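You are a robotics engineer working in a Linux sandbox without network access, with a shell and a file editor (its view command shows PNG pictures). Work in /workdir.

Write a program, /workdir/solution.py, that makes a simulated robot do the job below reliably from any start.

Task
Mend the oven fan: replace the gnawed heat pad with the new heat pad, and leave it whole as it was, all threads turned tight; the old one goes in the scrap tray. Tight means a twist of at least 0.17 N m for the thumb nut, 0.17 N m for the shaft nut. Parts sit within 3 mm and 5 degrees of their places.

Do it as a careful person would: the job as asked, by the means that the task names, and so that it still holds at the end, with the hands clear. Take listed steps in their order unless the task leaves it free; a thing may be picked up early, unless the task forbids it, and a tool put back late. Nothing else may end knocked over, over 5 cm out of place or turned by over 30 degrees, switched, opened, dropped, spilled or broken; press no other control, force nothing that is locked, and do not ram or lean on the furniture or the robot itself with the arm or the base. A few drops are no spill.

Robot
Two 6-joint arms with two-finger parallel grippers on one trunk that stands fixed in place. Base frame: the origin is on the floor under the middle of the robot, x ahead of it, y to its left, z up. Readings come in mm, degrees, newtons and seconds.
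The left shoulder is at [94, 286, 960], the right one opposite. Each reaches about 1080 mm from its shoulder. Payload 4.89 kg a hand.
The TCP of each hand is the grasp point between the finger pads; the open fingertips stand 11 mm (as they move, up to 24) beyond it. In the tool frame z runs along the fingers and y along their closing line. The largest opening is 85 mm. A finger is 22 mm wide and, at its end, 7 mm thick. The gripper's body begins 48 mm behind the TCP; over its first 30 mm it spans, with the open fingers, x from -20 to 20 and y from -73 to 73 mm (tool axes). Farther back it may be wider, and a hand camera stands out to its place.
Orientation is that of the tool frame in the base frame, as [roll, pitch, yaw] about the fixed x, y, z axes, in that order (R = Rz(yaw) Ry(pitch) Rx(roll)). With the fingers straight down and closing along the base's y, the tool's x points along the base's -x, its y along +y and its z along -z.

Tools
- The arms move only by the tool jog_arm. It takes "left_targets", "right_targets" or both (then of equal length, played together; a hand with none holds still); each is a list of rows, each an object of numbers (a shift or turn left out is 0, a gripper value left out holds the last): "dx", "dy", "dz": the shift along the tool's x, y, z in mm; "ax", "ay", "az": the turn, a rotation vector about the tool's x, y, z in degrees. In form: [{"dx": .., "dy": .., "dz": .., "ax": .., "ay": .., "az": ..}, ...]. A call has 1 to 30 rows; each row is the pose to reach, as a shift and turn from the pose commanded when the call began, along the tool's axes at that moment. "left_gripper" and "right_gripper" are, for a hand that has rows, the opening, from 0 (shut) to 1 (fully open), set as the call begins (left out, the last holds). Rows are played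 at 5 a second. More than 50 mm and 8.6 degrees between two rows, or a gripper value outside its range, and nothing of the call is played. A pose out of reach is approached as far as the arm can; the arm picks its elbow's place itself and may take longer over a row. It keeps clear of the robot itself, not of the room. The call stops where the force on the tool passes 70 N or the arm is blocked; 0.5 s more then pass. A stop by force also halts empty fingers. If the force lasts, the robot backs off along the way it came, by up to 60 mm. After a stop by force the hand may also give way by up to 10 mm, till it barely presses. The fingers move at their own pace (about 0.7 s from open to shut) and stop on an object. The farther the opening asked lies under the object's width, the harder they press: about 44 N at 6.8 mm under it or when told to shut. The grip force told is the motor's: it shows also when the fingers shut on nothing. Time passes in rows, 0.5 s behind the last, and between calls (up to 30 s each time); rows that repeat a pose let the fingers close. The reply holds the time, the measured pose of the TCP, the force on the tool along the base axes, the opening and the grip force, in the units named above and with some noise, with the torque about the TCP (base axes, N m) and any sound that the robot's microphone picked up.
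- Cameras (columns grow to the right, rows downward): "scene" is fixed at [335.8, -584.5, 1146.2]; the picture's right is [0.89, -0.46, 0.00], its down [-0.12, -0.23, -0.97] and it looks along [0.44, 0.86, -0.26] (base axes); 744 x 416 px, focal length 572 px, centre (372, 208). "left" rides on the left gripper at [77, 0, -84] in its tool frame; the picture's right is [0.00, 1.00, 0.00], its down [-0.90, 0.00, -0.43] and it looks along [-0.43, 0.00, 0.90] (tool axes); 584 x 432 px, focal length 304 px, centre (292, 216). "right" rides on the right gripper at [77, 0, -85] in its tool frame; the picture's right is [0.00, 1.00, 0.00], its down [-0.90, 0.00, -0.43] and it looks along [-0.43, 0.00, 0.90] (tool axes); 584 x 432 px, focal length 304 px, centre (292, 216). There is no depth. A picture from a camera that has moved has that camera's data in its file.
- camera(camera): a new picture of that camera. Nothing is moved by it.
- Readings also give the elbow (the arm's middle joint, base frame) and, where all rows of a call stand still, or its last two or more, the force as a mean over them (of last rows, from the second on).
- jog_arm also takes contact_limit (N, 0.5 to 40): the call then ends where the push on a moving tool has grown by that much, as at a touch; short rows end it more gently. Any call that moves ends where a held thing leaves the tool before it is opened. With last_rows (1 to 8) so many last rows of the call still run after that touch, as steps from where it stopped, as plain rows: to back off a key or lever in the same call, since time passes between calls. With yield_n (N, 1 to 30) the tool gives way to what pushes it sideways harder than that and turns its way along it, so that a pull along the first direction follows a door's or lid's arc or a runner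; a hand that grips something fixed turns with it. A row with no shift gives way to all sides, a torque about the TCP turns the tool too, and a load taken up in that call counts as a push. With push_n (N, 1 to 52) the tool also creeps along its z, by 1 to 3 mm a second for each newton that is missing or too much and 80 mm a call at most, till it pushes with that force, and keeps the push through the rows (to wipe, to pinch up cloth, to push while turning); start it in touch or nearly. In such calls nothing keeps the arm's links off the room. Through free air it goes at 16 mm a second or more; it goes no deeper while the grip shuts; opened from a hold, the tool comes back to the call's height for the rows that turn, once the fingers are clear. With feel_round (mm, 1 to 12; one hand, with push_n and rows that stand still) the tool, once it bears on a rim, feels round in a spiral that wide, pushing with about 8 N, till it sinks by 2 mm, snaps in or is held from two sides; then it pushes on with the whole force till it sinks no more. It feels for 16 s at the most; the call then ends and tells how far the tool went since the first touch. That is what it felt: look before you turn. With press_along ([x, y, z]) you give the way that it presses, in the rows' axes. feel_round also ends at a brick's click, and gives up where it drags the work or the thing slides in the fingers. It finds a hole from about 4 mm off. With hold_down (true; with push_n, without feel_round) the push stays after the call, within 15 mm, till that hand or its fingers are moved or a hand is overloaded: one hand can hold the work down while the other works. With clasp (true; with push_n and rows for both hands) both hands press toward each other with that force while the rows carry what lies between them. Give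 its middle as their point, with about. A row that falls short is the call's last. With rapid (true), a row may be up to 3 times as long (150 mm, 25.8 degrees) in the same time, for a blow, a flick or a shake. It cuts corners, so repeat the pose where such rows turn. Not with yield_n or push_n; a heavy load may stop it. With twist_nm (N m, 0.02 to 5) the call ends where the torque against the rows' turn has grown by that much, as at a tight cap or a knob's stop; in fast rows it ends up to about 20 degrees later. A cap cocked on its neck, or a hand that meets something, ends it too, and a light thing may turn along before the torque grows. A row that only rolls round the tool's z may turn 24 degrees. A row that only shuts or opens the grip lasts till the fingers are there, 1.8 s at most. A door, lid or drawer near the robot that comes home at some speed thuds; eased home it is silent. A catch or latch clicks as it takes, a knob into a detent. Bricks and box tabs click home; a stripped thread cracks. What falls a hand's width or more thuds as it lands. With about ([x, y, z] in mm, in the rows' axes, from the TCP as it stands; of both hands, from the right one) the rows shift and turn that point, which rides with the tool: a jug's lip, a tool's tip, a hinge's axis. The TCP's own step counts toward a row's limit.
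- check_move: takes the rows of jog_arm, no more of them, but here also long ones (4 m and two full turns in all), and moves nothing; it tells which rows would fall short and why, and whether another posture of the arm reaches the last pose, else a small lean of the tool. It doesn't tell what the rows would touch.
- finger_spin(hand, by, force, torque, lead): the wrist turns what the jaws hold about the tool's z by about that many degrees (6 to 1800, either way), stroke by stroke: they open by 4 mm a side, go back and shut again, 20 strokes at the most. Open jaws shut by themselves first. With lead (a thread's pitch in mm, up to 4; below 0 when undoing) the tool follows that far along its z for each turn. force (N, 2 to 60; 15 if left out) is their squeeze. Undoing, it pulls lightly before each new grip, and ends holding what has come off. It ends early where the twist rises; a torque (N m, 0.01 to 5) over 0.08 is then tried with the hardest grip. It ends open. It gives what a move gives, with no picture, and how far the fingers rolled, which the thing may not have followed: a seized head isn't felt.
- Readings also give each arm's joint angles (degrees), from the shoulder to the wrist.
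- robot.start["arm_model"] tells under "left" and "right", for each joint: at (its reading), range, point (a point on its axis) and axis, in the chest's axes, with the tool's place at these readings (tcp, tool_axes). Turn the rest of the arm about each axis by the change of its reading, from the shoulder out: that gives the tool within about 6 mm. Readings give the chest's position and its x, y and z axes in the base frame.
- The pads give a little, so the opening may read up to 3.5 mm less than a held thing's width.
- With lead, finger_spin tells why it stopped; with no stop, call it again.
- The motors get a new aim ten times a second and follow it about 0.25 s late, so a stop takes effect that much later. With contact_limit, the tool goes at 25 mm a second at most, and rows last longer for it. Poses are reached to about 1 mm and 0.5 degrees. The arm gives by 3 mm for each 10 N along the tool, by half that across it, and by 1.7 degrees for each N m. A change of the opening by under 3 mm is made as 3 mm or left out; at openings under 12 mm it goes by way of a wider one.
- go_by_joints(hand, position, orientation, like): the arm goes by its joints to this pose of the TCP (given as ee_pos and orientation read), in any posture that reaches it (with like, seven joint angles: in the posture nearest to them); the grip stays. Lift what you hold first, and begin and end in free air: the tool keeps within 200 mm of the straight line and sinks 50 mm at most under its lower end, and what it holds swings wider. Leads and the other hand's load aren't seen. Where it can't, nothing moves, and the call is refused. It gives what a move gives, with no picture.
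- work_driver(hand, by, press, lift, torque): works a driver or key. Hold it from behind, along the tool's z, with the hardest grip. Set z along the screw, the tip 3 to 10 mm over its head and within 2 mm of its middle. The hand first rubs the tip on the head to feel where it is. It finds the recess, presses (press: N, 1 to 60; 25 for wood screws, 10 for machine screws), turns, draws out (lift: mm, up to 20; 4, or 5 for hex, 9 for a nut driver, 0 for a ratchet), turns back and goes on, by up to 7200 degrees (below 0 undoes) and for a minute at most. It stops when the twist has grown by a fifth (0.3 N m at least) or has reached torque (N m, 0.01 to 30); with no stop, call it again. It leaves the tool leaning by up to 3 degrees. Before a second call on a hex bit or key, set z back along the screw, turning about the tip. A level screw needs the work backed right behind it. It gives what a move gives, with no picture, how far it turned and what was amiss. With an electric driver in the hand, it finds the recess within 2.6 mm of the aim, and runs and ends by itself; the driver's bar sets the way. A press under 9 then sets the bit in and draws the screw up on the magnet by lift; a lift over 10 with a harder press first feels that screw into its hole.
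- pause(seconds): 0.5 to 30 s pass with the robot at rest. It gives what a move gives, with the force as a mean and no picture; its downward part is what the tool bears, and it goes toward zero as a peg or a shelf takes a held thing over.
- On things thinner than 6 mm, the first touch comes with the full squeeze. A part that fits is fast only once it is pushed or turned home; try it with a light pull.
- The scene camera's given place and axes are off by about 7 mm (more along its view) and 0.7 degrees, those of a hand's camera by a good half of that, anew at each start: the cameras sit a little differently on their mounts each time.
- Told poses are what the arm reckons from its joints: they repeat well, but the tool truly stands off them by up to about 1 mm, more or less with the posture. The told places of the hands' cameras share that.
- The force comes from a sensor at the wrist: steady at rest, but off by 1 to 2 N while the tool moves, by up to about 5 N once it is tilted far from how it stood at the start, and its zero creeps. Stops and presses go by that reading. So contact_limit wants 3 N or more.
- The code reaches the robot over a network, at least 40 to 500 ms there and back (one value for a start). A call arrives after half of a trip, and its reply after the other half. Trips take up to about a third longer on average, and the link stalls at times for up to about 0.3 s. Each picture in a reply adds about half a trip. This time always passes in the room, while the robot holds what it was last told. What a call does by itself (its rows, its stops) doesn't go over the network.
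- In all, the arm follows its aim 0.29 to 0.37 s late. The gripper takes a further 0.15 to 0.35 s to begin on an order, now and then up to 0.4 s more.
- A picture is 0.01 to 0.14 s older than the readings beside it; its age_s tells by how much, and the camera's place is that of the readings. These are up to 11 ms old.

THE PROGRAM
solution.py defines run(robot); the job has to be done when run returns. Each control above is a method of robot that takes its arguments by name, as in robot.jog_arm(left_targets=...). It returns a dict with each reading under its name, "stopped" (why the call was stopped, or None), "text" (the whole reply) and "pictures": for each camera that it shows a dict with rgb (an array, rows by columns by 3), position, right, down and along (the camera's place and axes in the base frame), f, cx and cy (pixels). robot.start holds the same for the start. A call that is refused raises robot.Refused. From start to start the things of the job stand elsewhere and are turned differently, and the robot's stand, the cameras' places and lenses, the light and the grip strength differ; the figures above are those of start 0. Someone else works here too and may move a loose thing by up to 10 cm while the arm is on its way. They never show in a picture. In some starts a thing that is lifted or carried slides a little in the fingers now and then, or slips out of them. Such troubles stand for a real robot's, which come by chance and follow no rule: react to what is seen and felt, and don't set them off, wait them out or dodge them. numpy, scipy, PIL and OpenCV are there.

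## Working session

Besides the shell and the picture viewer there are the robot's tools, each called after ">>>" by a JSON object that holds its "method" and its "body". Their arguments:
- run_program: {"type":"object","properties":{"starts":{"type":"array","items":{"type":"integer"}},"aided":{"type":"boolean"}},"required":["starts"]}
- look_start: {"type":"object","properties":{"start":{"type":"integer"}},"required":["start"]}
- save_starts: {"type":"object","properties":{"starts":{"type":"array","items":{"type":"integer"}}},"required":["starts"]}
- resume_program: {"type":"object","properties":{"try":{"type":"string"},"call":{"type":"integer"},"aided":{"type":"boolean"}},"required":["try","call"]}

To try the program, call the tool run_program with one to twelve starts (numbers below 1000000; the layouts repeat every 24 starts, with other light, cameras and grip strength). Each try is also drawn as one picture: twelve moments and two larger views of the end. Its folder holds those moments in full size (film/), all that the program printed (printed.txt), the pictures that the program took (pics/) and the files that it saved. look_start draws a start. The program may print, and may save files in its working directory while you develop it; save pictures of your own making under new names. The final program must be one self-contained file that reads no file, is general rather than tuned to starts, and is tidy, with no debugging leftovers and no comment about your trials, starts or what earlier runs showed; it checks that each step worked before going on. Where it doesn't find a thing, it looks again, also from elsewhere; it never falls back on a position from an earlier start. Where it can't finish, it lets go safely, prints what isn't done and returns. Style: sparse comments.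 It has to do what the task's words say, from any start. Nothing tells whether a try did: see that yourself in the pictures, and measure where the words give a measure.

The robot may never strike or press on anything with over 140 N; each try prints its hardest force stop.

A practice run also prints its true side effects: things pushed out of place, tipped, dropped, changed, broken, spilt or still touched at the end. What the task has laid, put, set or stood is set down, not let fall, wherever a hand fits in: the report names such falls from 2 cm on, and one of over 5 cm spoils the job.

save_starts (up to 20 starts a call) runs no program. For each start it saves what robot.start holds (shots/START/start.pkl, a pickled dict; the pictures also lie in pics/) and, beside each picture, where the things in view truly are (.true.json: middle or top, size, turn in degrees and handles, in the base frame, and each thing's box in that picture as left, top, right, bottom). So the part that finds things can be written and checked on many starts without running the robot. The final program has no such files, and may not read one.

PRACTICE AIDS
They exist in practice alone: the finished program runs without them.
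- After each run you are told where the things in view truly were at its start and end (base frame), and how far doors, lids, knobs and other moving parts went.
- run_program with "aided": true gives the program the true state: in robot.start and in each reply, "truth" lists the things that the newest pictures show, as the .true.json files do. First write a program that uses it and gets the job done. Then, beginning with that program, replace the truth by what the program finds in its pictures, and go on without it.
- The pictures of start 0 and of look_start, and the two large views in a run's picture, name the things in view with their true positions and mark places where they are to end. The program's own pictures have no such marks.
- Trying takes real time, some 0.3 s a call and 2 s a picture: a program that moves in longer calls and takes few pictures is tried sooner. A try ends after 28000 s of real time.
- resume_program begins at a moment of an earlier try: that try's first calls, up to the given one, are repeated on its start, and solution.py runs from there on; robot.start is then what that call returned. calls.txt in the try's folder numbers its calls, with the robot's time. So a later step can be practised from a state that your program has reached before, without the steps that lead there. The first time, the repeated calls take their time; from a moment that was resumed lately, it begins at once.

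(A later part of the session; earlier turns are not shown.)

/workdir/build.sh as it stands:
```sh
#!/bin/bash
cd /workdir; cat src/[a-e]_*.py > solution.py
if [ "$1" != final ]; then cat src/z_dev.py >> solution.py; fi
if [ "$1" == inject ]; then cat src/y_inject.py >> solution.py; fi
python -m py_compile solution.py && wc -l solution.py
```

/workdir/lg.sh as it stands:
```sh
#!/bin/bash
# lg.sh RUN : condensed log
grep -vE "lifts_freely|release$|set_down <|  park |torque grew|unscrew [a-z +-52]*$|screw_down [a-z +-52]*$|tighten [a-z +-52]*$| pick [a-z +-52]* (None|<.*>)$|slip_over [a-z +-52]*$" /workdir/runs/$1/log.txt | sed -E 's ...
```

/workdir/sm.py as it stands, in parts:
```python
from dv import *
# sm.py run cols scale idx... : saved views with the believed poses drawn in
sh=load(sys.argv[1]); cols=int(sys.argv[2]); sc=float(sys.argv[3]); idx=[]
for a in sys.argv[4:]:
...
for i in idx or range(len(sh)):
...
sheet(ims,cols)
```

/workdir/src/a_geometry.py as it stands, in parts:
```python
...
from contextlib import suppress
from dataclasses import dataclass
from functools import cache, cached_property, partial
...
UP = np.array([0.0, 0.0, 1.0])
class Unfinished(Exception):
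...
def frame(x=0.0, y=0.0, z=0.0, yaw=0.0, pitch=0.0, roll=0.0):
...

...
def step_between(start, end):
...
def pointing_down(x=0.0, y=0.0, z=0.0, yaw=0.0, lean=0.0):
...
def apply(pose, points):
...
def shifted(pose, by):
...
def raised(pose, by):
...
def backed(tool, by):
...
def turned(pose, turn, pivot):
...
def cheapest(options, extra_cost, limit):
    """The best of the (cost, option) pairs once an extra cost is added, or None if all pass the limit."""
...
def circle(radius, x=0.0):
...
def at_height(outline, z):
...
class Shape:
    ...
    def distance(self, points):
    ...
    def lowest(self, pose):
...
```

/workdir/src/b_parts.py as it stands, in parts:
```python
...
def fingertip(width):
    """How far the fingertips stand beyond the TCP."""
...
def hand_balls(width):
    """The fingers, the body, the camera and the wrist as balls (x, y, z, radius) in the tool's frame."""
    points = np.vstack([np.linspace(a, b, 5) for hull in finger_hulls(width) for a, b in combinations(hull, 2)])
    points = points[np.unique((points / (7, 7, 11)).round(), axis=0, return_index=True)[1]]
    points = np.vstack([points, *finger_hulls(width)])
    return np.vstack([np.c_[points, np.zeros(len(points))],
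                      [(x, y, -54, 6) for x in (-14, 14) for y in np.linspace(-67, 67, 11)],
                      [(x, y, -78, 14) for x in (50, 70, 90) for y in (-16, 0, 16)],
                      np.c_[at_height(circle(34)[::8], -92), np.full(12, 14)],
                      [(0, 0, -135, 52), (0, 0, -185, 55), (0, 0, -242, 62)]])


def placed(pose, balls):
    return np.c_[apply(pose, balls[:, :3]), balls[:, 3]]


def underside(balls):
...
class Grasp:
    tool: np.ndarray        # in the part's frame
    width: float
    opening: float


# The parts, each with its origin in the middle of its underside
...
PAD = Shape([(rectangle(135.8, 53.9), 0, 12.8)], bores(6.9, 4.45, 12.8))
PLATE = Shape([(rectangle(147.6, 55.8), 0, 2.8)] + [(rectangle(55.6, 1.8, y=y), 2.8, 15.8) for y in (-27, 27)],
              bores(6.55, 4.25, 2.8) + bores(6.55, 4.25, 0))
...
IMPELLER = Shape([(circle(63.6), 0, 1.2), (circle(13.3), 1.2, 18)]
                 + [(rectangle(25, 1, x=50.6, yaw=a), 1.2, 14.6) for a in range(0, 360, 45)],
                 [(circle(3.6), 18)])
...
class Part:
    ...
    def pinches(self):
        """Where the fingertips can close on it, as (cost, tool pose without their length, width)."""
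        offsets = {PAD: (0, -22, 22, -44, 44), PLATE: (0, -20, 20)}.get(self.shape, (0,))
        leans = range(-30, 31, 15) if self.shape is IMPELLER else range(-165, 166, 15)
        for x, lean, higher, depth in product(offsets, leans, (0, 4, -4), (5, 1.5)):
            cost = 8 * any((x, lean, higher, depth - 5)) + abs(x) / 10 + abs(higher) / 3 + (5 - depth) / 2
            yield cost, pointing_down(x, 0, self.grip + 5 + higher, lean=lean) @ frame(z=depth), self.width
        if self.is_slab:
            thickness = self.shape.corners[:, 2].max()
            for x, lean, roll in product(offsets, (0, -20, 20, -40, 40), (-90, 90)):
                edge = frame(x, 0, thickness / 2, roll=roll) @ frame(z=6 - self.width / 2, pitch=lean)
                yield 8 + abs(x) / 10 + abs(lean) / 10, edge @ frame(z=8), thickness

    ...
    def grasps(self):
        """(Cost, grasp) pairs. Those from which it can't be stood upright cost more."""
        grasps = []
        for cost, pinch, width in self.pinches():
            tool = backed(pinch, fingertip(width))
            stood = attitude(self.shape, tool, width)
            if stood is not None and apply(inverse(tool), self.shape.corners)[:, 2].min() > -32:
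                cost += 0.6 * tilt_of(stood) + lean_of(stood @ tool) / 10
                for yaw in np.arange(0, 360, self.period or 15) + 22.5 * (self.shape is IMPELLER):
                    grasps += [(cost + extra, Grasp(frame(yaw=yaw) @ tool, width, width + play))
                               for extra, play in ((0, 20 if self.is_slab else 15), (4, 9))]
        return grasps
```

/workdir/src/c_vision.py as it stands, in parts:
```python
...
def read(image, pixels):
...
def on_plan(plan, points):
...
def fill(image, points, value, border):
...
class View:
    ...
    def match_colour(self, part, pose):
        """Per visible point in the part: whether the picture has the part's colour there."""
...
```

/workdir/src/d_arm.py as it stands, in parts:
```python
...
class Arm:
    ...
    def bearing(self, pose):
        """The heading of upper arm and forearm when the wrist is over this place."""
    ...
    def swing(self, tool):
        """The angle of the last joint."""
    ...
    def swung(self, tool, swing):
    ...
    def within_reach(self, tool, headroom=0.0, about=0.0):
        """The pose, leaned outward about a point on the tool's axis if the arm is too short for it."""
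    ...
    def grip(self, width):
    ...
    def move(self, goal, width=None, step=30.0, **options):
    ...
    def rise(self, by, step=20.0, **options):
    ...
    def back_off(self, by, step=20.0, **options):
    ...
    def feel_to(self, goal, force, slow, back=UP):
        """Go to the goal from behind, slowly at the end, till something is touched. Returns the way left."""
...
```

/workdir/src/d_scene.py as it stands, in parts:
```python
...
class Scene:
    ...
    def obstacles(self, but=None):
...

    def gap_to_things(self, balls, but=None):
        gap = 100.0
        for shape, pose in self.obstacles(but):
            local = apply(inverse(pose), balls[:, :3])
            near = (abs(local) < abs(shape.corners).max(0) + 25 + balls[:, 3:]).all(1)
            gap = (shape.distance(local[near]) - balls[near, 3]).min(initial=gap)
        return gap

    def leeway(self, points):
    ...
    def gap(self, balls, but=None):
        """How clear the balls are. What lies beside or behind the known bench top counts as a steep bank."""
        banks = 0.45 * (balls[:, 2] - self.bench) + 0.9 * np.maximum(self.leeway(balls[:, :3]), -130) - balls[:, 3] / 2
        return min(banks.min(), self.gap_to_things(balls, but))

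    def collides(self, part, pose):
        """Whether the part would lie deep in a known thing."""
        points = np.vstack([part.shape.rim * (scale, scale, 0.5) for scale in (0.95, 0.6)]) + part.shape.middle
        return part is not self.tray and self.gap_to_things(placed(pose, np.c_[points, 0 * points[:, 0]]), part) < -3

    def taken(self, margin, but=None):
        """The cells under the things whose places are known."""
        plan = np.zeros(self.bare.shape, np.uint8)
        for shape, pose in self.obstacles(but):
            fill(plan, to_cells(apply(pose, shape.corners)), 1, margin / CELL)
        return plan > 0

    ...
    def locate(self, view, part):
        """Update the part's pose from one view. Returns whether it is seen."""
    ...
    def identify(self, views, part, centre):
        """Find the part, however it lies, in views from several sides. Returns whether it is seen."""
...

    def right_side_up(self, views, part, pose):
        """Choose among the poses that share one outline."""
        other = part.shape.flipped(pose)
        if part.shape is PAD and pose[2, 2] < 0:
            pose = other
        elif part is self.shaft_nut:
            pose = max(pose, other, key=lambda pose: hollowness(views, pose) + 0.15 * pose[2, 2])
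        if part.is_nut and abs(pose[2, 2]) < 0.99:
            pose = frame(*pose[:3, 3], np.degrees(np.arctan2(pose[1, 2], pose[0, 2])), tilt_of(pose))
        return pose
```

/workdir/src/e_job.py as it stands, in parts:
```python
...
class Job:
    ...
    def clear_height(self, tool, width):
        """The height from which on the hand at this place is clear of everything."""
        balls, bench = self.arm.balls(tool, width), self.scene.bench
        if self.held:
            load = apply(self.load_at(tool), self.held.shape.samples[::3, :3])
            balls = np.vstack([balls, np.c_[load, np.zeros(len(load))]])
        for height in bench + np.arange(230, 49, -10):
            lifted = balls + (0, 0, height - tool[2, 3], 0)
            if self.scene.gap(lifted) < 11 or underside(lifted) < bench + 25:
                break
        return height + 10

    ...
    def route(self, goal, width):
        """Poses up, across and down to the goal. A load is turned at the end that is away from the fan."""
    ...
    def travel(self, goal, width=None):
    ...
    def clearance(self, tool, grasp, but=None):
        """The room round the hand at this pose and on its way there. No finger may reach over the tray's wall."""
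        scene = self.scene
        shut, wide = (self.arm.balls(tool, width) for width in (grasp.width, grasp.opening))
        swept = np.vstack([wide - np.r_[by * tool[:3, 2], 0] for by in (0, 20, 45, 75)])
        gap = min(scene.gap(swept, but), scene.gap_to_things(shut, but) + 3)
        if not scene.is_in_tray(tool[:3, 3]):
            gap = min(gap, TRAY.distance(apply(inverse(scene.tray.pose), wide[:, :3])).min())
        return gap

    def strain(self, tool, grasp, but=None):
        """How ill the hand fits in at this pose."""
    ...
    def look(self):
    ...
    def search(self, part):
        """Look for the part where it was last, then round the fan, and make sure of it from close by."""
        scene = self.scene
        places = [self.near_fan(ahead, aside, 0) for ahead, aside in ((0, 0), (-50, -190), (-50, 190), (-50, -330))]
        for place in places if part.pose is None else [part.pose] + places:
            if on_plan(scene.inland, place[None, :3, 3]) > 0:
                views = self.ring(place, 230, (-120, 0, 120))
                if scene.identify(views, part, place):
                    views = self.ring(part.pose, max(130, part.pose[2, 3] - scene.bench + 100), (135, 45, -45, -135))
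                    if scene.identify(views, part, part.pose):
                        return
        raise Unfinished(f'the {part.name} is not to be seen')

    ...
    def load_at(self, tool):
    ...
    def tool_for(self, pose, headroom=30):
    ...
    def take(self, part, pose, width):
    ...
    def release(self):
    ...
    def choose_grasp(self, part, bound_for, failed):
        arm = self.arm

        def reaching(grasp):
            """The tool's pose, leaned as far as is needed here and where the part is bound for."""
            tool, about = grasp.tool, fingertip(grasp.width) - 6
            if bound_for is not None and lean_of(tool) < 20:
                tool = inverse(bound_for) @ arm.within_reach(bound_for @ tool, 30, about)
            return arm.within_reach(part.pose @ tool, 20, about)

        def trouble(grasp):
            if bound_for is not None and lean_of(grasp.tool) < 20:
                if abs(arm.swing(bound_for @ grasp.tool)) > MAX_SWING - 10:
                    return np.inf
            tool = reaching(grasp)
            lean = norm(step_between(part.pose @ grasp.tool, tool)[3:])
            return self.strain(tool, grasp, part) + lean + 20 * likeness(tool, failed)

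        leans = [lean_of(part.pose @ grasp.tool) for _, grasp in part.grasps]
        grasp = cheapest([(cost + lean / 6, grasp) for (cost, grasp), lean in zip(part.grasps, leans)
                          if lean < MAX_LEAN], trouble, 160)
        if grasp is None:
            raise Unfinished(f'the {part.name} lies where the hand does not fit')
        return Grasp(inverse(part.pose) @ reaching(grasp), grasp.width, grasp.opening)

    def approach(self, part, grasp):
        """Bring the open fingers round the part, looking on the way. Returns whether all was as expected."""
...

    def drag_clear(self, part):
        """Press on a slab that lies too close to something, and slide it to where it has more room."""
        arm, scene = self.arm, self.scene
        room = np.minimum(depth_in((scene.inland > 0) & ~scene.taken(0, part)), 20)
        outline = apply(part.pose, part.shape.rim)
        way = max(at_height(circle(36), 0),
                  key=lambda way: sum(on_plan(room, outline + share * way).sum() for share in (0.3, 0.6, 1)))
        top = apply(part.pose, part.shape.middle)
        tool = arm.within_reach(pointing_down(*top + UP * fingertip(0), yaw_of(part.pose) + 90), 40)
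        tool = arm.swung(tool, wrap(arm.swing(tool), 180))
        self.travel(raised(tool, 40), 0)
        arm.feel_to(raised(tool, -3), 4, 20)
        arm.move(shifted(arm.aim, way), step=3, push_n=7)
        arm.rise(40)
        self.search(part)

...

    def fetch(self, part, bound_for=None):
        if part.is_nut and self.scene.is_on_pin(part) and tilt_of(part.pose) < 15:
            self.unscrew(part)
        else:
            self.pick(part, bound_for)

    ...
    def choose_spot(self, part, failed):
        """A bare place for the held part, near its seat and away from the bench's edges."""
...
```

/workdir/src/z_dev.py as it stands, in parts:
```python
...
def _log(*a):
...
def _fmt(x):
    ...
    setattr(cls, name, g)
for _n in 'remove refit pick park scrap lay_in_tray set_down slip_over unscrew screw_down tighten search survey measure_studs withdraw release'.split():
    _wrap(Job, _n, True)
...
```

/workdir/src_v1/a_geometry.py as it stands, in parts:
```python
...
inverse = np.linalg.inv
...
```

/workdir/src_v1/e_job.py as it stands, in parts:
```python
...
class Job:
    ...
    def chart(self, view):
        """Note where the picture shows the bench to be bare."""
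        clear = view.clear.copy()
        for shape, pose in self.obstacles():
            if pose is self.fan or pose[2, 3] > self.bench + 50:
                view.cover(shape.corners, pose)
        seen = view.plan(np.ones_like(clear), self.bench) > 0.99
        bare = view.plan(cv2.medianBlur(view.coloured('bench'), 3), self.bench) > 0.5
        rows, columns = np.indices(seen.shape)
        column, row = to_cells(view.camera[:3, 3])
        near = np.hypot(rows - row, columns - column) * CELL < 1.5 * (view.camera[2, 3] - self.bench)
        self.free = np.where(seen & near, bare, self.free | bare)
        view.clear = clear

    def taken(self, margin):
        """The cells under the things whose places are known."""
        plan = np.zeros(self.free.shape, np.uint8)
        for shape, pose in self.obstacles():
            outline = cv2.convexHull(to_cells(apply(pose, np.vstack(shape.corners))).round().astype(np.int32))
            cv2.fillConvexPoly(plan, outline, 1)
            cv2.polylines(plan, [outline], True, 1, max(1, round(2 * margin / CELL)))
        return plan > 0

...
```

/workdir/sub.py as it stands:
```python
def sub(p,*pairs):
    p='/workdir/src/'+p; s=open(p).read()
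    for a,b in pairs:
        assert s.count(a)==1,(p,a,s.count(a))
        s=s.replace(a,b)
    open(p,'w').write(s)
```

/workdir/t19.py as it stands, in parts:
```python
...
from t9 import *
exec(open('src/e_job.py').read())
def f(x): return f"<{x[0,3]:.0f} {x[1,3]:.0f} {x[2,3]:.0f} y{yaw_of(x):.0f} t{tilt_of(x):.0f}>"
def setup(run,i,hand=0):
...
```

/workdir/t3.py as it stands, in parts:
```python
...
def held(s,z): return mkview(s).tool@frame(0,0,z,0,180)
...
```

```bash
cd /workdir && python - <<'EOF'
from sub import sub
sub('a_geometry.py',('from dataclasses import dataclass','from dataclasses import dataclass, replace'))
sub('b_parts.py',
('''    tool: np.ndarray        # in the part's frame
    width: float
    opening: float
''','''    tool: np.ndarray                # in the part's frame
    width: float
    opening: float
    lined_up: np.ndarray = None     # the same, once a part pinched askew has swung into line
'''),
('''        offsets = {PAD: (0, -22, 22, -44, 44), PLATE: (0, -20, 20)}.get(self.shape, (0,))
        leans = range(-30, 31, 15) if self.shape is IMPELLER else range(-165, 166, 15)
        for x, lean, higher, depth in product(offsets, leans, (0, 4, -4), (5, 1.5)):
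            cost = 8 * any((x, lean, higher, depth - 5)) + abs(x) / 10 + abs(higher) / 3 + (5 - depth) / 2
            yield cost, pointing_down(x, 0, self.grip + 5 + higher, lean=lean) @ frame(z=depth), self.width
''','''        offsets = {PAD: (0, -22, 22, -44, 44), PLATE: (0, -20, 20), IMPELLER: (0,)}.get(self.shape, (0, -4, 4))
        leans = range(-30, 31, 15) if self.shape is IMPELLER else range(-165, 166, 15)
        _, low, high = self.shape.prisms[0]
        flank = np.linspace(low * UP, high * UP, 30)
        for x, lean, higher, depth in product(offsets, leans, (0, 4, -4), (5, 1.5)):
            pinch = pointing_down(x, 0, self.grip + 5 + higher, lean=lean) @ frame(z=depth)
            cost = 8 * any((x, lean, higher, depth - 5)) + abs(x) / 10 + abs(higher) / 3 + (5 - depth) / 2
            across, _, along = apply(inverse(pinch), flank).T
            covered = (high - low) * np.mean((abs(across) < 10) & (along < -1))
            if not self.is_nut or covered > 2.5:
                yield cost + 4 * self.is_nut * max(0, 5 - covered), pinch, self.width
'''),
('''                               for extra, play in ((0, 20 if self.is_slab else 15), (4, 9))]
        return grasps
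''','''                               for extra, play in ((0, 20 if self.is_slab else 15), (4, 9))]
        return grasps + (list(rim_grasps()) if self.shape is IMPELLER else [])


def rim_grasps():
    """Grasps for an overturned impeller: one finger slants in under its rim, between two blades."""
    for yaw, skew, side in product(np.arange(22.5, 360, 45), (0, 16, 32), (0, 180)):
        rim = frame(yaw=yaw) @ frame(63.6, 0, 0.6, pitch=-90)
        tip = frame(0, 0, 14 - fingertip(1), 90 + side)
        yield 40 + skew / 3, Grasp(rim @ frame(pitch=skew) @ frame(x=-skew / 4) @ tip, 1, 22, rim @ tip)
'''))
sub('d_scene.py',
('''    def gap_to_things(self, balls, but=None):
        gap = 100.0
        for shape, pose in self.obstacles(but):
            local = apply(inverse(pose), balls[:, :3])
            near = (abs(local) < abs(shape.corners).max(0) + 25 + balls[:, 3:]).all(1)
            gap = (shape.distance(local[near]) - balls[near, 3]).min(initial=gap)
        return gap
''','''    def gaps(self, balls, but=None):
        """How far each ball is from the known things, up to 25 mm."""
        gaps = np.full(len(balls), 25.0)
        for shape, pose in self.obstacles(but):
            local = apply(inverse(pose), balls[:, :3])
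            near = (abs(local) < abs(shape.corners).max(0) + 25 + balls[:, 3:]).all(1)
            gaps[near] = np.minimum(gaps[near], shape.distance(local[near]) - balls[near, 3])
        return gaps
'''),
('min(banks.min(), self.gap_to_things(balls, but))','min(banks.min(), self.gaps(balls, but).min())'),
('''        return part is not self.tray and self.gap_to_things(placed(pose, np.c_[points, 0 * points[:, 0]]), part) < -3
''','''        return part is not self.tray and self.gaps(dots(apply(pose, points)), part).min() < -3
'''),
('''    def taken(self, margin, but=None):''','''    def taken(self, margin):'''),
('''        for shape, pose in self.obstacles(but):
            fill(plan''','''        for shape, pose in self.obstacles():
            fill(plan'''),
('''    def right_side_up(self''','''    def recheck(self, views, but):
        """Find anew the loose things that the views show to be gone from their places."""
        for part in self.parts:
            if part is not but and part.pose is not None and not part.fitted:
                for view in views:
                    view.screens = self.obstacles(part)
                matches = np.concatenate([view.match_colour(part, part.pose) for view in views])
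                if len(matches) > 200 and matches.mean() < 0.5:
                    self.identify(views, part, part.pose)

    def right_side_up(self'''))
sub('b_parts.py',('''def placed(pose, balls):''','''def dots(points):
    return np.c_[points, np.zeros(len(points))]


def placed(pose, balls):'''),
('np.vstack([np.c_[points, np.zeros(len(points))],','np.vstack([dots(points),'))
s=open('src/e_job.py').read()
a=s.index('    def drag_clear'); b=s.index('    def fetch')
s=s[:a]+'''    def pry_up(self, part, grasp):
        """Pinch the impeller's rim. As the hand rises, the disc swings into line with the fingers."""
        arm = self.arm
        arm.grip(0)
        if arm.rise(80, 3, contact_limit=20) and arm.width < 4:
            self.take(part, arm.tool @ inverse(grasp.lined_up), grasp.width)
        return self.held is part

    def drag_clear(self, part):
        """Press on a slab that lies too close to something, and slide it to where it has more room."""
        arm, scene = self.arm, self.scene
        outline = apply(part.pose, part.shape.rim + part.shape.middle)

        def room(way):
            points = np.vstack([outline + share * way for share in (0.3, 0.6, 1)])
            return np.minimum(scene.gaps(dots(points), part), on_plan(scene.inland, points)).sum()

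        way, shut = max(at_height(circle(36), 0), key=room), Grasp(None, 0, 0)
        tips = [(abs(x) / 8, pointing_down(*apply(part.pose, part.shape.middle + (x, 0, 0)), yaw))
                for x, yaw in product((0, -30, 30), range(0, 360, 30))]
        tool = cheapest([(cost, arm.within_reach(backed(tip, fingertip(0)), 40, fingertip(0))) for cost, tip in tips],
                        lambda tool: self.strain(tool, shut, part) + self.strain(shifted(tool, way), shut, part), 200)
        if tool is not None:
            self.travel(raised(tool, 40), 0)
            if arm.feel_to(raised(tool, -3), 4, 20) < 20:
                arm.move(shifted(arm.aim, way), step=3, push_n=7)
            arm.rise(40)
            self.search(part)

    def pick(self, part, bound_for):
        arm, failed = self.arm, []
        for attempt in range(10):
            pose, grasp = part.pose, self.choose_grasp(part, bound_for, failed)
            low = part.is_slab and abs(pose[2, 2]) > 0.8 and part.shape.lowest(pose) < self.scene.bench + 20
            grab = self.grab if grasp.lined_up is None else self.pry_up
            try:
                if low and attempt < 6 and (len(failed) > 1 or self.clearance(pose @ grasp.tool, grasp, part) < 0):
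                    failed = failed[2:]
                    self.drag_clear(part)
                    continue
                if self.approach(part, grasp) and grab(part, grasp):
                    return
            except Blocked:
                failed.append(pose @ grasp.tool)
                continue
            arm.grip(grasp.opening)
            arm.back_off(max(0, 75 + (arm.aim - pose @ grasp.tool)[:3, 3] @ arm.aim[:3, 2]))
            if not self.scene.locate(self.look(), part) or abs(step_between(pose, part.pose)).max() < 3:
                failed.append(pose @ grasp.tool)
                self.search(part)
        raise Unfinished(f'the {part.name} could not be picked up')

'''+s[b:]
open('src/e_job.py','w').write(s)
sub('e_job.py',
('''            load = apply(self.load_at(tool), self.held.shape.samples[::3, :3])
            balls = np.vstack([balls, np.c_[load, np.zeros(len(load))]])
''','''            balls = np.vstack([balls, dots(apply(self.load_at(tool), self.held.shape.samples[::3, :3]))])
'''),
('scene.gap_to_things(shut, but) + 3','scene.gaps(shut, but).min() + 3'),
('''(-120, 0, 120))
''','''(-120, 0, 120))
                scene.recheck(views, part)
'''),
('return Grasp(inverse(part.pose) @ reaching(grasp), grasp.width, grasp.opening)','return replace(grasp, tool=inverse(part.pose) @ reaching(grasp))'))
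EOF
grep -n gap_to_things src/*.py
cat > t20.py <<'EOF'
from t19 import *
for run,i in (('030_start33',37),('030_start38',66),('030_start37',94),('030_start34',None),('030_start29',53)):
    if i is None: continue
    job,sh=setup(run,i); sc=job.scene; arm=job.arm
    part={'33':sc.impeller,'38':sc.impeller,'37':sc.thumb_nuts[0],'29':sc.old_pad}[run[-2:]]
    t0=time.time(); n=len(part.grasps); t1=time.time()
    g=job.choose_grasp(part,None,[]); tool=part.pose@g.tool; print(run,f(part.pose),n,round(t1-t0,1),round(time.time()-t1,1),'grasp',f(g.tool),'tool',f(tool),'clear',job.clearance(tool,g,part),'strain',job.strain(tool,g,part),'under',underside(arm.balls(tool,g.opening))-sc.bench,'swing',arm.swing(tool))
    arm.aim=arm.tool=tool; job.take(part,part.pose if g.lined_up is None else tool@inverse(g.lined_up),g.width); arm.aim=arm.tool=raised(tool,80)
    print('  held',f(job.load_at(arm.tool)))
    spot=job.choose_spot(part,[]); r=job.route(job.tool_for(raised(spot,38),0),g.width); t=spot@job.grasp.tool
    print('  spot',f(spot),f(t),job.strain(t,job.grasp),len(r),'low',min(part.shape.lowest(job.load_at(p)) for p in r).round(),'swings',[round(arm.swing(p)) for p in r][::3])
EOF
python t20.py
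```

```text
030_start33 <842 540 758 y122 t180> 528 0.0 0.1 grasp <-26 63 -12 y22 t58> tool <775 528 770 y100 t122> clear 25.0 strain 47.26507616389549 under -4.535556586242137 swing 82.83740843748211
  held <837 539 811 y126 t148>
  spot <1008 513 766 y64 t23> <940 515 796 y-92 t113> 6.20175511992657 34 low 768.0 swings [83, 68, 45, 22, -1, -23, -46, -69, -92, -99, -99, -99]
030_start38 <924 450 758 y-71 t180> 528 0.0 0.1 grasp <26 -63 -12 y22 t58> tool <856 454 770 y-94 t122> clear -4.144245075250785 strain 85.2989549305635 under -4.535556586242137 swing -101.74234476365886
  held <919 450 811 y-68 t148>
  spot <728 568 765 y-70 t23> <680 520 795 y135 t113> 6.942347757364928 38 low 765.0 swings [-102, -102, -102, -102, -79, -56, -33, -10, 13, 36, 60, 83, 106]
030_start37 <802 198 753 y-9 t180> 15168 0.5 10.0 grasp <5 -3 -14 y-30 t15> tool <797 196 767 y21 t165> clear 23.34075919386416 strain 0.9065671986533054 under 2.554596061457005 swing 29.505419827160704
  held <802 198 833 y-9 t180>
  spot <747 214 753 y109 t94> <743 227 759 y111 t109> 7.120801553661659 24 low 768.0 swings [30, 30, 34, 48, 62, 76, 90, 104]
030_start29 <746 271 751 y126 t24> 1740 0.4 2.7 grasp <-53 0 28 y180 t150> tool <786 234 776 y-54 t143> clear -2.652236664392035 strain 33.72478106563528 under 1.648618314721375 swing -51.30071438166996
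  held <746 271 831 y126 t24>
  spot <774 677 740 y126 t0> <805 634 768 y-54 t150> 1.6531033892841926 21 low 778.0 swings [-51, -53, -55, -58, -61, -65, -68]
```

```bash
cd /workdir && python - <<'EOF'
from sub import sub
sub('b_parts.py',('(0, 16, 32), (0, 180)','(0, 18, 36), (0, 180)'),('14 - fingertip(1)','13 - fingertip(1)'))
EOF
python t20.py | head -6
cat > src/x_flip.py <<'EOF'

# ---- experiment: turn the impeller over with the rim pinch, then recover it ----
def _steps(self):
    scene = self.scene
    def flip():
        arm = self.arm; part = scene.impeller
        # lift it by the hub, hold it on edge, tip it over
        self.fetch(part)
        spot = self.choose_spot(part, [])
        tool = self.tool_for(raised(spot, 70), 0)
        tool = arm.swung(tool, 0)
        self.travel(tool)
        centre = self.load_at(arm.tool)[:3, 3]
        axis = frame(yaw=arm.bearing(tool))[:3, 1]
        arm.move(turned(tool, -100 * axis, centre + 9 * UP), step=10)
        _log('tipped', _fmt(self.load_at(arm.tool)), arm.stopped)
        self.release()
        arm.back_off(40)
        arm.move(raised(tool, 120))
        self.search(part)
    rem = lambda p: partial(self.persist, self.remove, p)
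    return [('survey', self.survey), ('nut', rem(scene.shaft_nut)), ('flip', flip), ('imp', rem(scene.impeller))]
Job.steps = _steps
EOF
python - <<'EOF'
from sub import sub
sub('z_dev.py',("'remove refit pick park","'drag_clear pry_up remove refit pick park"))
EOF
./build.sh inject
```

```text
030_start33 <842 540 758 y122 t180> 528 0.0 0.1 grasp <-26 62 -13 y22 t54> tool <775 529 772 y100 t126> clear 25.0 strain 1.3779782250185626 under 1.1990526329417435 swing 82.22395731312879
  held <835 539 808 y127 t144>
  spot <1008 513 766 y65 t23> <939 513 796 y-91 t113> 6.158448825198907 34 low 768.0 swings [82, 67, 45, 22, -1, -23, -46, -68, -91, -98, -98, -98]
030_start38 <924 450 758 y-71 t180> 528 0.0 0.1 grasp <26 -62 -13 y22 t54> tool <857 454 771 y-94 t126> clear -4.114971220111366 strain 39.34377368128246 under 1.1990526329417435 swing -102.75229676724587
  held <918 450 808 y-67 t144>
  spot <728 568 765 y-68 t23> <680 518 796 y136 t113> 7.0076185856914615 38 low 765.0 swings [-103, -103, -103, -103, -79, -56, -33, -10, 14, 37, 60, 83, 107]
1866 solution.py
```

>>> {"method": "run_program", "body": {"starts": [33,38], "aided": true}}

```text
start 33: the program ran to its end; ended at 1921 s after 833 calls; force stops 0; side effects: none; picture: runs/031_start33/film.png
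truly, at the start (base frame, mm): new heat pad middle [800.0, 72.0, 746.0], turned 68.0 degrees; clamp plate middle [918.0, 347.0, 831.0], turned -90.0 degrees; fan impeller middle [918.0, 347.0, 859.0], turned -90.0 degrees; thumb nut middle [918.0, 295.0, 833.0], turned -90.0 degrees; shaft nut middle [918.0, 347.0, 877.0], turned -90.0 degrees; gnawed heat pad middle [918.0, 347.0, 816.0], turned -90.0 degrees; scrap tray top [930.0, 77.0, 744.0], turned -93.0 degrees
truly, at the end (base frame, mm): new heat pad middle [918.0, 348.0, 816.0], turned 90.0 degrees; clamp plate middle [918.0, 348.0, 831.0], turned -90.0 degrees; fan impeller middle [919.0, 347.0, 859.0], turned -90.0 degrees; thumb nut middle [918.0, 295.0, 833.0], turned 166.0 degrees; shaft nut middle [918.0, 347.0, 877.0], turned 174.0 degrees; gnawed heat pad middle [928.0, 86.0, 750.0], turned -93.0 degrees; scrap tray middle [930.0, 77.0, 752.0], turned -93.0 degrees
The heat pad is replaced and the fan is whole again.

start 38: the program ran to its end; ended at 466 s after 166 calls; force stops 0; side effects: none; picture: runs/031_start38/film.png
truly, at the start (base frame, mm): new heat pad middle [748.0, 146.0, 746.0], turned 94.0 degrees; clamp plate middle [818.0, 297.0, 831.0], turned -90.0 degrees; fan impeller middle [818.0, 297.0, 859.0], turned -90.0 degrees; thumb nut middle [818.0, 245.0, 833.0], turned -90.0 degrees; shaft nut middle [818.0, 297.0, 877.0], turned -90.0 degrees; gnawed heat pad middle [818.0, 297.0, 816.0], turned -90.0 degrees; scrap tray top [871.0, 67.0, 744.0], turned -90.0 degrees
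truly, at the end (base frame, mm): new heat pad middle [748.0, 146.0, 746.0], turned 94.0 degrees; clamp plate middle [818.0, 297.0, 831.0], turned -90.0 degrees; fan impeller middle [769.0, 364.0, 802.0], turned -106.0 degrees; thumb nut middle [818.0, 349.0, 833.0], turned -90.0 degrees; thumb nut middle [818.0, 245.0, 833.0], turned -90.0 degrees; gnawed heat pad middle [818.0, 297.0, 816.0], turned -90.0 degrees; scrap tray top [871.0, 67.0, 744.0], turned -90.0 degrees; scrap tray middle [871.0, 67.0, 752.0], turned -90.0 degrees
Stopped: the impeller is not to be seen. Not done: take off the impeller; measure the studs; take off the thumb nut; take off the thumb nut; take off the clamp plate; put the gnawed pad in the tray; fit the new pad; fit the clamp plate; fit the thumb nut; fit the thumb nut; fit the impeller; fit the shaft nut.
```

```bash
cd /workdir; ./lg.sh 031_start33 200 | grep -E -A22 "INJECT imp" | head -40; echo; ./lg.sh 031_start38 200 | tail -22
```

```text
 734.4 #280 INJECT impeller <888.2 475.9 859 y2 t0.1>
 739.2 #283 set_down RAISED Slipped('the impeller slipped out of the fingers')
 739.2 #283 remove RAISED Slipped('the impeller slipped out of the fingers')
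 739.2 #283 search impeller
 752.8 #289 identify (view103 view104 view105) impeller <878.5 514.2 811.8 y2 t0> -> True <907.5 494.2 742.8 y23.2 t3.1> 1.12 T[908, 494, 752] y-67 t3
 772.7 #297 identify (view106 view107 view108 view109) impeller <907.5 494.2 742.8 y23.2 t3.1> -> True <907.3 494.2 742.1 y23.2 t3> 1.08 T[908, 494, 752] y-67 t3
 772.7 #297 remove impeller
 772.7 #297 choose_grasp impeller None () -> <0 0 30 y-112.5 t180> w26/41 
 784 #299 locate view110 impeller -> True <907.6 494.4 742.1 y23.2 t3> 1.19 T[908, 494, 752] y-67 t3
 787.3 #301 locate view111 impeller -> True <907.3 494.3 742.1 y23.2 t3> 1.14 T[908, 494, 752] y-67 t3
 790.2 #303 locate view112 impeller -> True <907.5 494.5 742.1 y23.2 t3> 1.11 T[908, 494, 752] y-67 t3
 791.7 #305 take impeller <907.1 494.3 742.1 y23.2 t3> 26 -> None [ 0.31 -0.12 -30.59 -0.04 0.07 112.55] w25 T[907, 494, 752] y-67 t3
 793.3 #306 choose_spot impeller () -> <797.7 242.9 739 y83.2 t0> 
 793.3 #306 carry 156 high 31 rows, swing -104 -26
 793.3 #306 carry 156 high 31 rows, swing -104 -26
 801.5 #309 check_hold -> True [ 0.26 0.5 -30.16 0.04 0. 112.5 ] <798 243.1 777.3 y83.1 t0.2> T[799, 242, 787] y-7 t0
 808.9 #314 locate view115 impeller -> True <798 242.9 739 y83.1 t0> 1.17 T[799, 242, 749] y-7 t0
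 808.9 #314 measure_studs
 819.6 #320 measure_studs -> None fan <917.6 347.9 739 y90 t0> blades -90.02
 819.6 #320 remove thumb nut+52
 916.9 #360 take thumb nut+52 <917.8 399.6 838.8 y157.6 t0> 24 -> None [ -0.01 -0.59 -27.99 -0.1 0. 0. ] w25 T[918, 399, 847] y150 t0 T[918, 295, 833] y-90 t0
 916.9 #360 choose_spot thumb nut+52 () -> <872.6 519.9 739 y157.6 t0> 
 916.9 #360 carry 112 high 10 rows, swing 150 141
--
 1686.6 #722 INJECT impeller <804 247.7 792.1 y-7.2 t0.3>
 1690.8 #725 slip_over RAISED Slipped('the impeller slipped out of the fingers')
 1690.8 #725 refit RAISED Slipped('the impeller slipped out of the fingers')
 1690.8 #725 search impeller
 1702.3 #731 identify (view210 view211 view212) impeller <827 267.8 853.7 y-5.2 t0> -> True <802.6 248 739 y-7.3 t0> 1.14 T[803, 247, 749] y-97 t0
 1723.1 #739 identify (view213 view214 view215 view216) impeller <802.6 248 739 y-7.3 t0> -> True <802.7 247.9 739 y-7.2 t0> 1.13 T[803, 247, 749] y-97 t0
 1723.1 #739 refit impeller
 1723.1 #739 choose_grasp impeller <917.6 347.9 849 y0 t0> () -> <0 0 30 y22.5 t180> w26/41 
 1738.2 #741 locate view217 impeller -> True <802.6 247.9 739 y-7.3 t0> 1.17 T[803, 247, 749] y-97 t0
 1741.6 #743 locate view218 impeller -> True <802.3 247.8 739 y-7.3 t0> 1.09 T[803, 247, 749] y-97 t0
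 1744.6 #745 locate view219 impeller -> True <802.4 247.9 739 y-7.3 t0> 1.06 T[803, 247, 749] y-97 t0
 1746.4 #747 take impeller <802 248.9 739 y-7.3 t0> 26 -> None [ 0.14 0.91 -30.3 -0.02 0.1 -22.45] w25 T[803, 248, 749] y-97 t0
 1748.2 #748 carry 160 high 12 rows, swing 18 18
 1748.2 #748 carry 160 high 12 rows, swing 18 18
 1751.5 #750 check_hold -> False [ 0.14 0.91 -30.3 -0.02 0.1 -22.45] <917.5 348.5 890.3 y-0.1 t0.2> T[918, 347, 900] y-90 t0
 1759 #754 seat_error impeller -> (0.50 0.14 0.20) T[919, 347, 859] y-90 t0

 230.4 #91 locate view23 impeller -> True <817.7 297.7 850.9 y0.1 t0> 1.04 T[818, 297, 859] y-90 t0
 232.9 #93 take impeller <817.3 298.4 850.9 y0.2 t0> 26 -> None [ 0.2 0.73 -29.95 -0.22 0.06 -22.52] w24.8 T[818, 297, 859] y-90 t0
 235.7 #94 choose_spot impeller () -> <727.7 462.8 740.9 y0.2 t0> 
 235.7 #94 carry 160 high 14 rows, swing 22 8
 238.1 #95 INJECT impeller <775.9 375.9 887.3 y-0.2 t0.4>
 243.1 #98 set_down RAISED Slipped('the impeller slipped out of the fingers')
 243.1 #98 remove RAISED Slipped('the impeller slipped out of the fingers')
 243.1 #98 search impeller
 258.2 #104 identify (view25 view26 view27) impeller <750.1 422.7 851.1 y-0.3 t0> -> True <1157.6 359.3 740.9 y-6.7 t0> 0.69 T[769, 364, 802] y-106 t72
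 268.9 #105 >> left hand out of reach, approached as far as the arm can: row 12 (row 12: joint 3 at its end (1 is at the shoulder); short by 4 mm and 2 degrees) [1143, 327.8, 976.8] [-1.7, -1.7, 3.4] 
 285.8 #113 >> left hand out of reach, approached as far as the arm can: row 6 (row 6: joint 3 at its end (1 is at the shoulder); short by 5 mm and 4 degrees) [1139.4, 402, 878.3] [-11.8, 1.4, 9.4] [0
 287.9 #115 identify (view28 view29 view30 view31) impeller <1157.6 359.3 740.9 y-6.7 t0> -> False <1157.6 359.3 740.9 y-6.7 t0> 0.05 T[769, 364, 802] y-106 t72
 312.1 #121 identify (view32 view33 view34) impeller <817.7 297.8 740.9 y0.9 t180> -> True <1051.7 311.3 808.1 y-174.6 t100.2> 0.66 T[769, 364, 802] y-106 t72
 336.8 #129 identify (view35 view36 view37 view38) impeller <1051.7 311.3 808.1 y-174.6 t100.2> -> False <1051.7 311.3 808.1 y-174.6 t100.2> 0.05 T[769, 364, 802] y-106 t72
 359.9 #135 identify (view39 view40 view41) impeller <770.7 107 740.9 y0.9 t180> -> True <1051 308 809.6 y-166.5 t98.5> 0.80 T[769, 364, 802] y-106 t72
 383.9 #143 identify (view42 view43 view44 view45) impeller <1051 308 809.6 y-166.5 t98.5> -> False <1051 308 809.6 y-166.5 t98.5> 0.05 T[769, 364, 802] y-106 t72
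 405.5 #149 identify (view46 view47 view48) impeller <764.7 486.9 740.9 y0.9 t180> -> True <1056.7 303.7 803.3 y-146.3 t101.1> 0.74 T[769, 364, 802] y-106 t72
 428.6 #157 identify (view49 view50 view51 view52) impeller <1056.7 303.7 803.3 y-146.3 t101.1> -> False <1056.7 303.7 803.3 y-146.3 t101.1> 0.05 T[769, 364, 802] y-106 t72
 451.8 #163 identify (view53 view54 view55) impeller <772.9 -33 740.9 y0.9 t180> -> False <1056.7 303.7 803.3 y-146.3 t101.1> 0.05 T[769, 364, 802] y-106 t72
 451.8 #163 search RAISED Unfinished('the impeller is not to be seen')
 451.8 #163 withdraw
 466.2 #166 cpu 105
```

```bash
cd /workdir && python sm.py 031_start38 3 0.8 25 26 27 32 33 34; ./lg.sh 031_start33 170 | sed -n 5,62p
```

```text
 40.1 #27 remove shaft nut
 141.2 #66 take shaft nut <918.9 347.6 882.5 y154.1 t0> 24 -> None [ 0.01 -0.46 -28.56 0.1 0. 0. ] w25 T[918, 347, 892] y151 t0
 141.2 #66 choose_spot shaft nut () -> <827.7 242.9 738.5 y64.1 t0> 
 141.2 #66 carry 152 high 23 rows, swing 150 67
 144.3 #67 INJECT shaft nut <908.5 336.4 890.2 y153.6 t0>
 148.2 #70 set_down RAISED Slipped('the shaft nut slipped out of the fingers')
 148.2 #70 remove RAISED Slipped('the shaft nut slipped out of the fingers')
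 148.2 #70 search shaft nut
 166.9 #77 identify (view14 view15 view16) shaft nut <862.9 283.9 880.2 y149.7 t0> -> True <910.7 324.1 860.8 y-116.1 t88> 0.95 alt 0.78/t33 T[907, 315, 862] y152 t90
 182.9 #85 identify (view17 view18 view19 view20) shaft nut <910.7 324.1 860.8 y-116.1 t88> -> True <910.3 324 860 y-114.4 t85.9> 0.89 alt 0.68/t32 T[907, 315, 862] y152 
 182.9 #85 remove shaft nut
 182.9 #85 choose_grasp shaft nut None () -> <-16.6 -0 23.6 y180 t120> w24/39 
 206.4 #88 locate view21 shaft nut -> True <910.6 325 860 y-114.4 t85.9> 0.94 T[907, 315, 862] y152 t90
 209.6 #90 locate view22 shaft nut -> True <910.4 324.4 860 y-114.4 t85.9> 0.91 T[907, 315, 862] y152 t90
 214.1 #94 locate view23 shaft nut -> True <910.4 325.6 860 y-114.4 t85.9> 0.92 T[907, 315, 862] y155 t91
 214.1 #94 search shaft nut
 230.5 #101 identify (view24 view25 view26) shaft nut <910.4 325.6 860 y-114.4 t85.9> -> True <910.3 324 859.7 y-118.3 t85.5> 0.97 alt 0.80/t15 T[907, 315, 862] y155 t91
 246.6 #109 identify (view27 view28 view29 view30) shaft nut <910.3 324 859.7 y-118.3 t85.5> -> True <909.9 324.4 860 y-114.3 t87.7> 0.91 alt 0.69/t34 T[907, 315, 862] y1
 246.6 #109 choose_grasp shaft nut None (<901.1 303.7 878.2 y65.6 t154.1>) -> <-11.7 -6.8 27.5 y30 t135> w24/39 
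 268.8 #111 locate view31 shaft nut -> True <910.8 325 860 y-114.3 t87.7> 0.97 T[907, 315, 862] y155 t91
 274.3 #115 locate view32 shaft nut -> True <910.9 324.5 860 y-114.3 t87.7> 0.98 T[907, 315, 862] y155 t91
 274.3 #115 search shaft nut
 287.1 #121 identify (view33 view34 view35) shaft nut <910.9 324.5 860 y-114.3 t87.7> -> True <910.5 323.8 859.7 y-117.8 t85.7> 0.97 alt 0.80/t15 T[907, 315, 862] y155 t9
 303.4 #129 identify (view36 view37 view38 view39) shaft nut <910.5 323.8 859.7 y-117.8 t85.7> -> True <910 324.2 860 y-113.8 t87.5> 0.90 alt 0.68/t34 T[907, 315, 862] y1
 303.4 #129 choose_grasp shaft nut None (<901.1 303.7 878.2 y65.6 t154.1> <892.6 302.6 872.8 y-113 t129.8>) -> <-11.7 -6.8 27.5 y-150 t135> w24/39 
 332.6 #132 locate view40 shaft nut -> True <910.7 325.5 860 y-113.8 t87.5> 0.91 T[907, 315, 862] y155 t91
 337.9 #136 locate view41 shaft nut -> True <911.2 325.9 860 y-113.8 t87.5> 0.87 T[907, 315, 862] y156 t91
 337.9 #136 search shaft nut
 355.3 #143 identify (view42 view43 view44) shaft nut <911.2 325.9 860 y-113.8 t87.5> -> True <910.8 323.9 859.3 y-117.6 t85.7> 0.97 alt 0.72/t36 T[907, 315, 862] y156 t9
 370.8 #151 identify (view45 view46 view47 view48) shaft nut <910.8 323.9 859.3 y-117.6 t85.7> -> True <910.3 323.8 859.9 y-114.7 t87.1> 0.91 alt 0.69/t1 T[907, 315, 862]
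 370.8 #151 choose_grasp shaft nut None (<901.1 303.7 878.2 y65.6 t154.1> <892.6 302.6 872.8 y-113 t129.8> <892.9 302.3 872.9 y67.6 t130>) -> <-13.5 -0 27.5 y-0 t135> w24
 392.2 #153 locate view49 shaft nut -> True <910.8 324.9 859.9 y-114.7 t87.1> 1.08 T[907, 315, 862] y156 t91
 395.4 #155 locate view50 shaft nut -> True <910.6 325.1 859.9 y-114.7 t87.1> 1.00 T[907, 315, 862] y156 t91
 399.5 #159 locate view51 shaft nut -> True <911.1 324.9 859.9 y-114.7 t87.1> 1.07 T[907, 315, 862] y156 t91
 399.5 #159 search shaft nut
 411.7 #165 identify (view52 view53 view54) shaft nut <911.1 324.9 859.9 y-114.7 t87.1> -> True <910.8 323.8 859.5 y-116.9 t85.3> 0.95 alt 0.80/t14 T[907, 315, 862] y156 
 428.3 #173 identify (view55 view56 view57 view58) shaft nut <910.8 323.8 859.5 y-116.9 t85.3> -> True <910.5 323.9 860.1 y-113.8 t87.6> 0.92 alt 0.69/t38 T[907, 315, 862
 428.3 #173 choose_grasp shaft nut None (<901.1 303.7 878.2 y65.6 t154.1> <892.6 302.6 872.8 y-113 t129.8> <892.9 302.3 872.9 y67.6 t130> <899.1 299.4 874.8 y-114.7 t137.
 460.5 #176 locate view59 shaft nut -> True <912.9 325.3 860.1 y-113.8 t87.6> 0.93 T[907, 315, 862] y156 t91
 465 #180 locate view60 shaft nut -> True <912.7 325.7 860.1 y-113.8 t87.6> 0.89 T[906, 315, 862] y158 t93
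 465 #180 search shaft nut
 482.8 #187 identify (view61 view62 view63) shaft nut <912.7 325.7 860.1 y-113.8 t87.6> -> True <909.9 323.8 860.3 y-116.6 t86.8> 0.94 alt 0.80/t15 T[906, 315, 862] y158 
 499.2 #195 identify (view64 view65 view66 view67) shaft nut <909.9 323.8 860.3 y-116.6 t86.8> -> True <909.7 324.4 860.2 y-114.9 t88.6> 0.91 alt 0.71/t30 T[906, 315, 862
 499.2 #195 choose_grasp shaft nut None (<901.1 303.7 878.2 y65.6 t154.1> <892.6 302.6 872.8 y-113 t129.8> <892.9 302.3 872.9 y67.6 t130> <899.1 299.4 874.8 y-114.7 t137.
 529.2 #198 locate view68 shaft nut -> True <909.6 325 860.2 y-114.9 t88.6> 1.00 T[906, 315, 862] y158 t93
 532.4 #200 locate view69 shaft nut -> True <909.6 324.8 860.2 y-114.9 t88.6> 0.99 T[906, 315, 862] y158 t93
 536.1 #204 locate view70 shaft nut -> True <909.8 324.8 860.2 y-114.9 t88.6> 1.02 T[906, 315, 862] y159 t93
 536.1 #204 search shaft nut
 552.9 #211 identify (view71 view72 view73) shaft nut <909.8 324.8 860.2 y-114.9 t88.6> -> True <909.9 324 859.9 y-116.4 t87.1> 0.94 alt 0.71/t31 T[906, 315, 862] y159 t9
 569 #219 identify (view74 view75 view76 view77) shaft nut <909.9 324 859.9 y-116.4 t87.1> -> True <909.6 324.3 860.1 y-114.3 t89.2> 0.90 alt 0.71/t33 T[906, 315, 862] y1
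 569 #219 choose_grasp shaft nut None (<901.1 303.7 878.2 y65.6 t154.1> <892.6 302.6 872.8 y-113 t129.8> <892.9 302.3 872.9 y67.6 t130> <899.1 299.4 874.8 y-114.7 t137.9>
 593.1 #221 locate view78 shaft nut -> True <910.8 324.8 860.1 y-114.3 t89.2> 0.88 T[906, 315, 862] y159 t93
 598.5 #225 locate view79 shaft nut -> True <912.7 324.7 860.1 y-114.3 t89.2> 0.95 T[907, 315, 862] y160 t93
 598.5 #225 search shaft nut
 611.9 #231 identify (view80 view81 view82) shaft nut <912.7 324.7 860.1 y-114.3 t89.2> -> True <910.5 323.7 860.2 y-114.9 t87.1> 0.95 alt 0.78/t14 T[907, 315, 862] y160 
 627.9 #239 identify (view83 view84 view85 view86) shaft nut <910.5 323.7 860.2 y-114.9 t87.1> -> True <910.1 324.3 860.1 y-112.1 t89.8> 0.93 alt 0.72/t32 T[907, 315, 862
 627.9 #239 choose_grasp shaft nut None (<901.1 303.7 878.2 y65.6 t154.1> <892.6 302.6 872.8 y-113 t129.8> <892.9 302.3 872.9 y67.6 t130> <899.1 299.4 874.8 y-114.7 t137.
 655.3 #242 locate view87 shaft nut -> True <910.1 324.2 860.1 y-112.1 t89.8> 0.99 T[907, 315, 862] y160 t93
```

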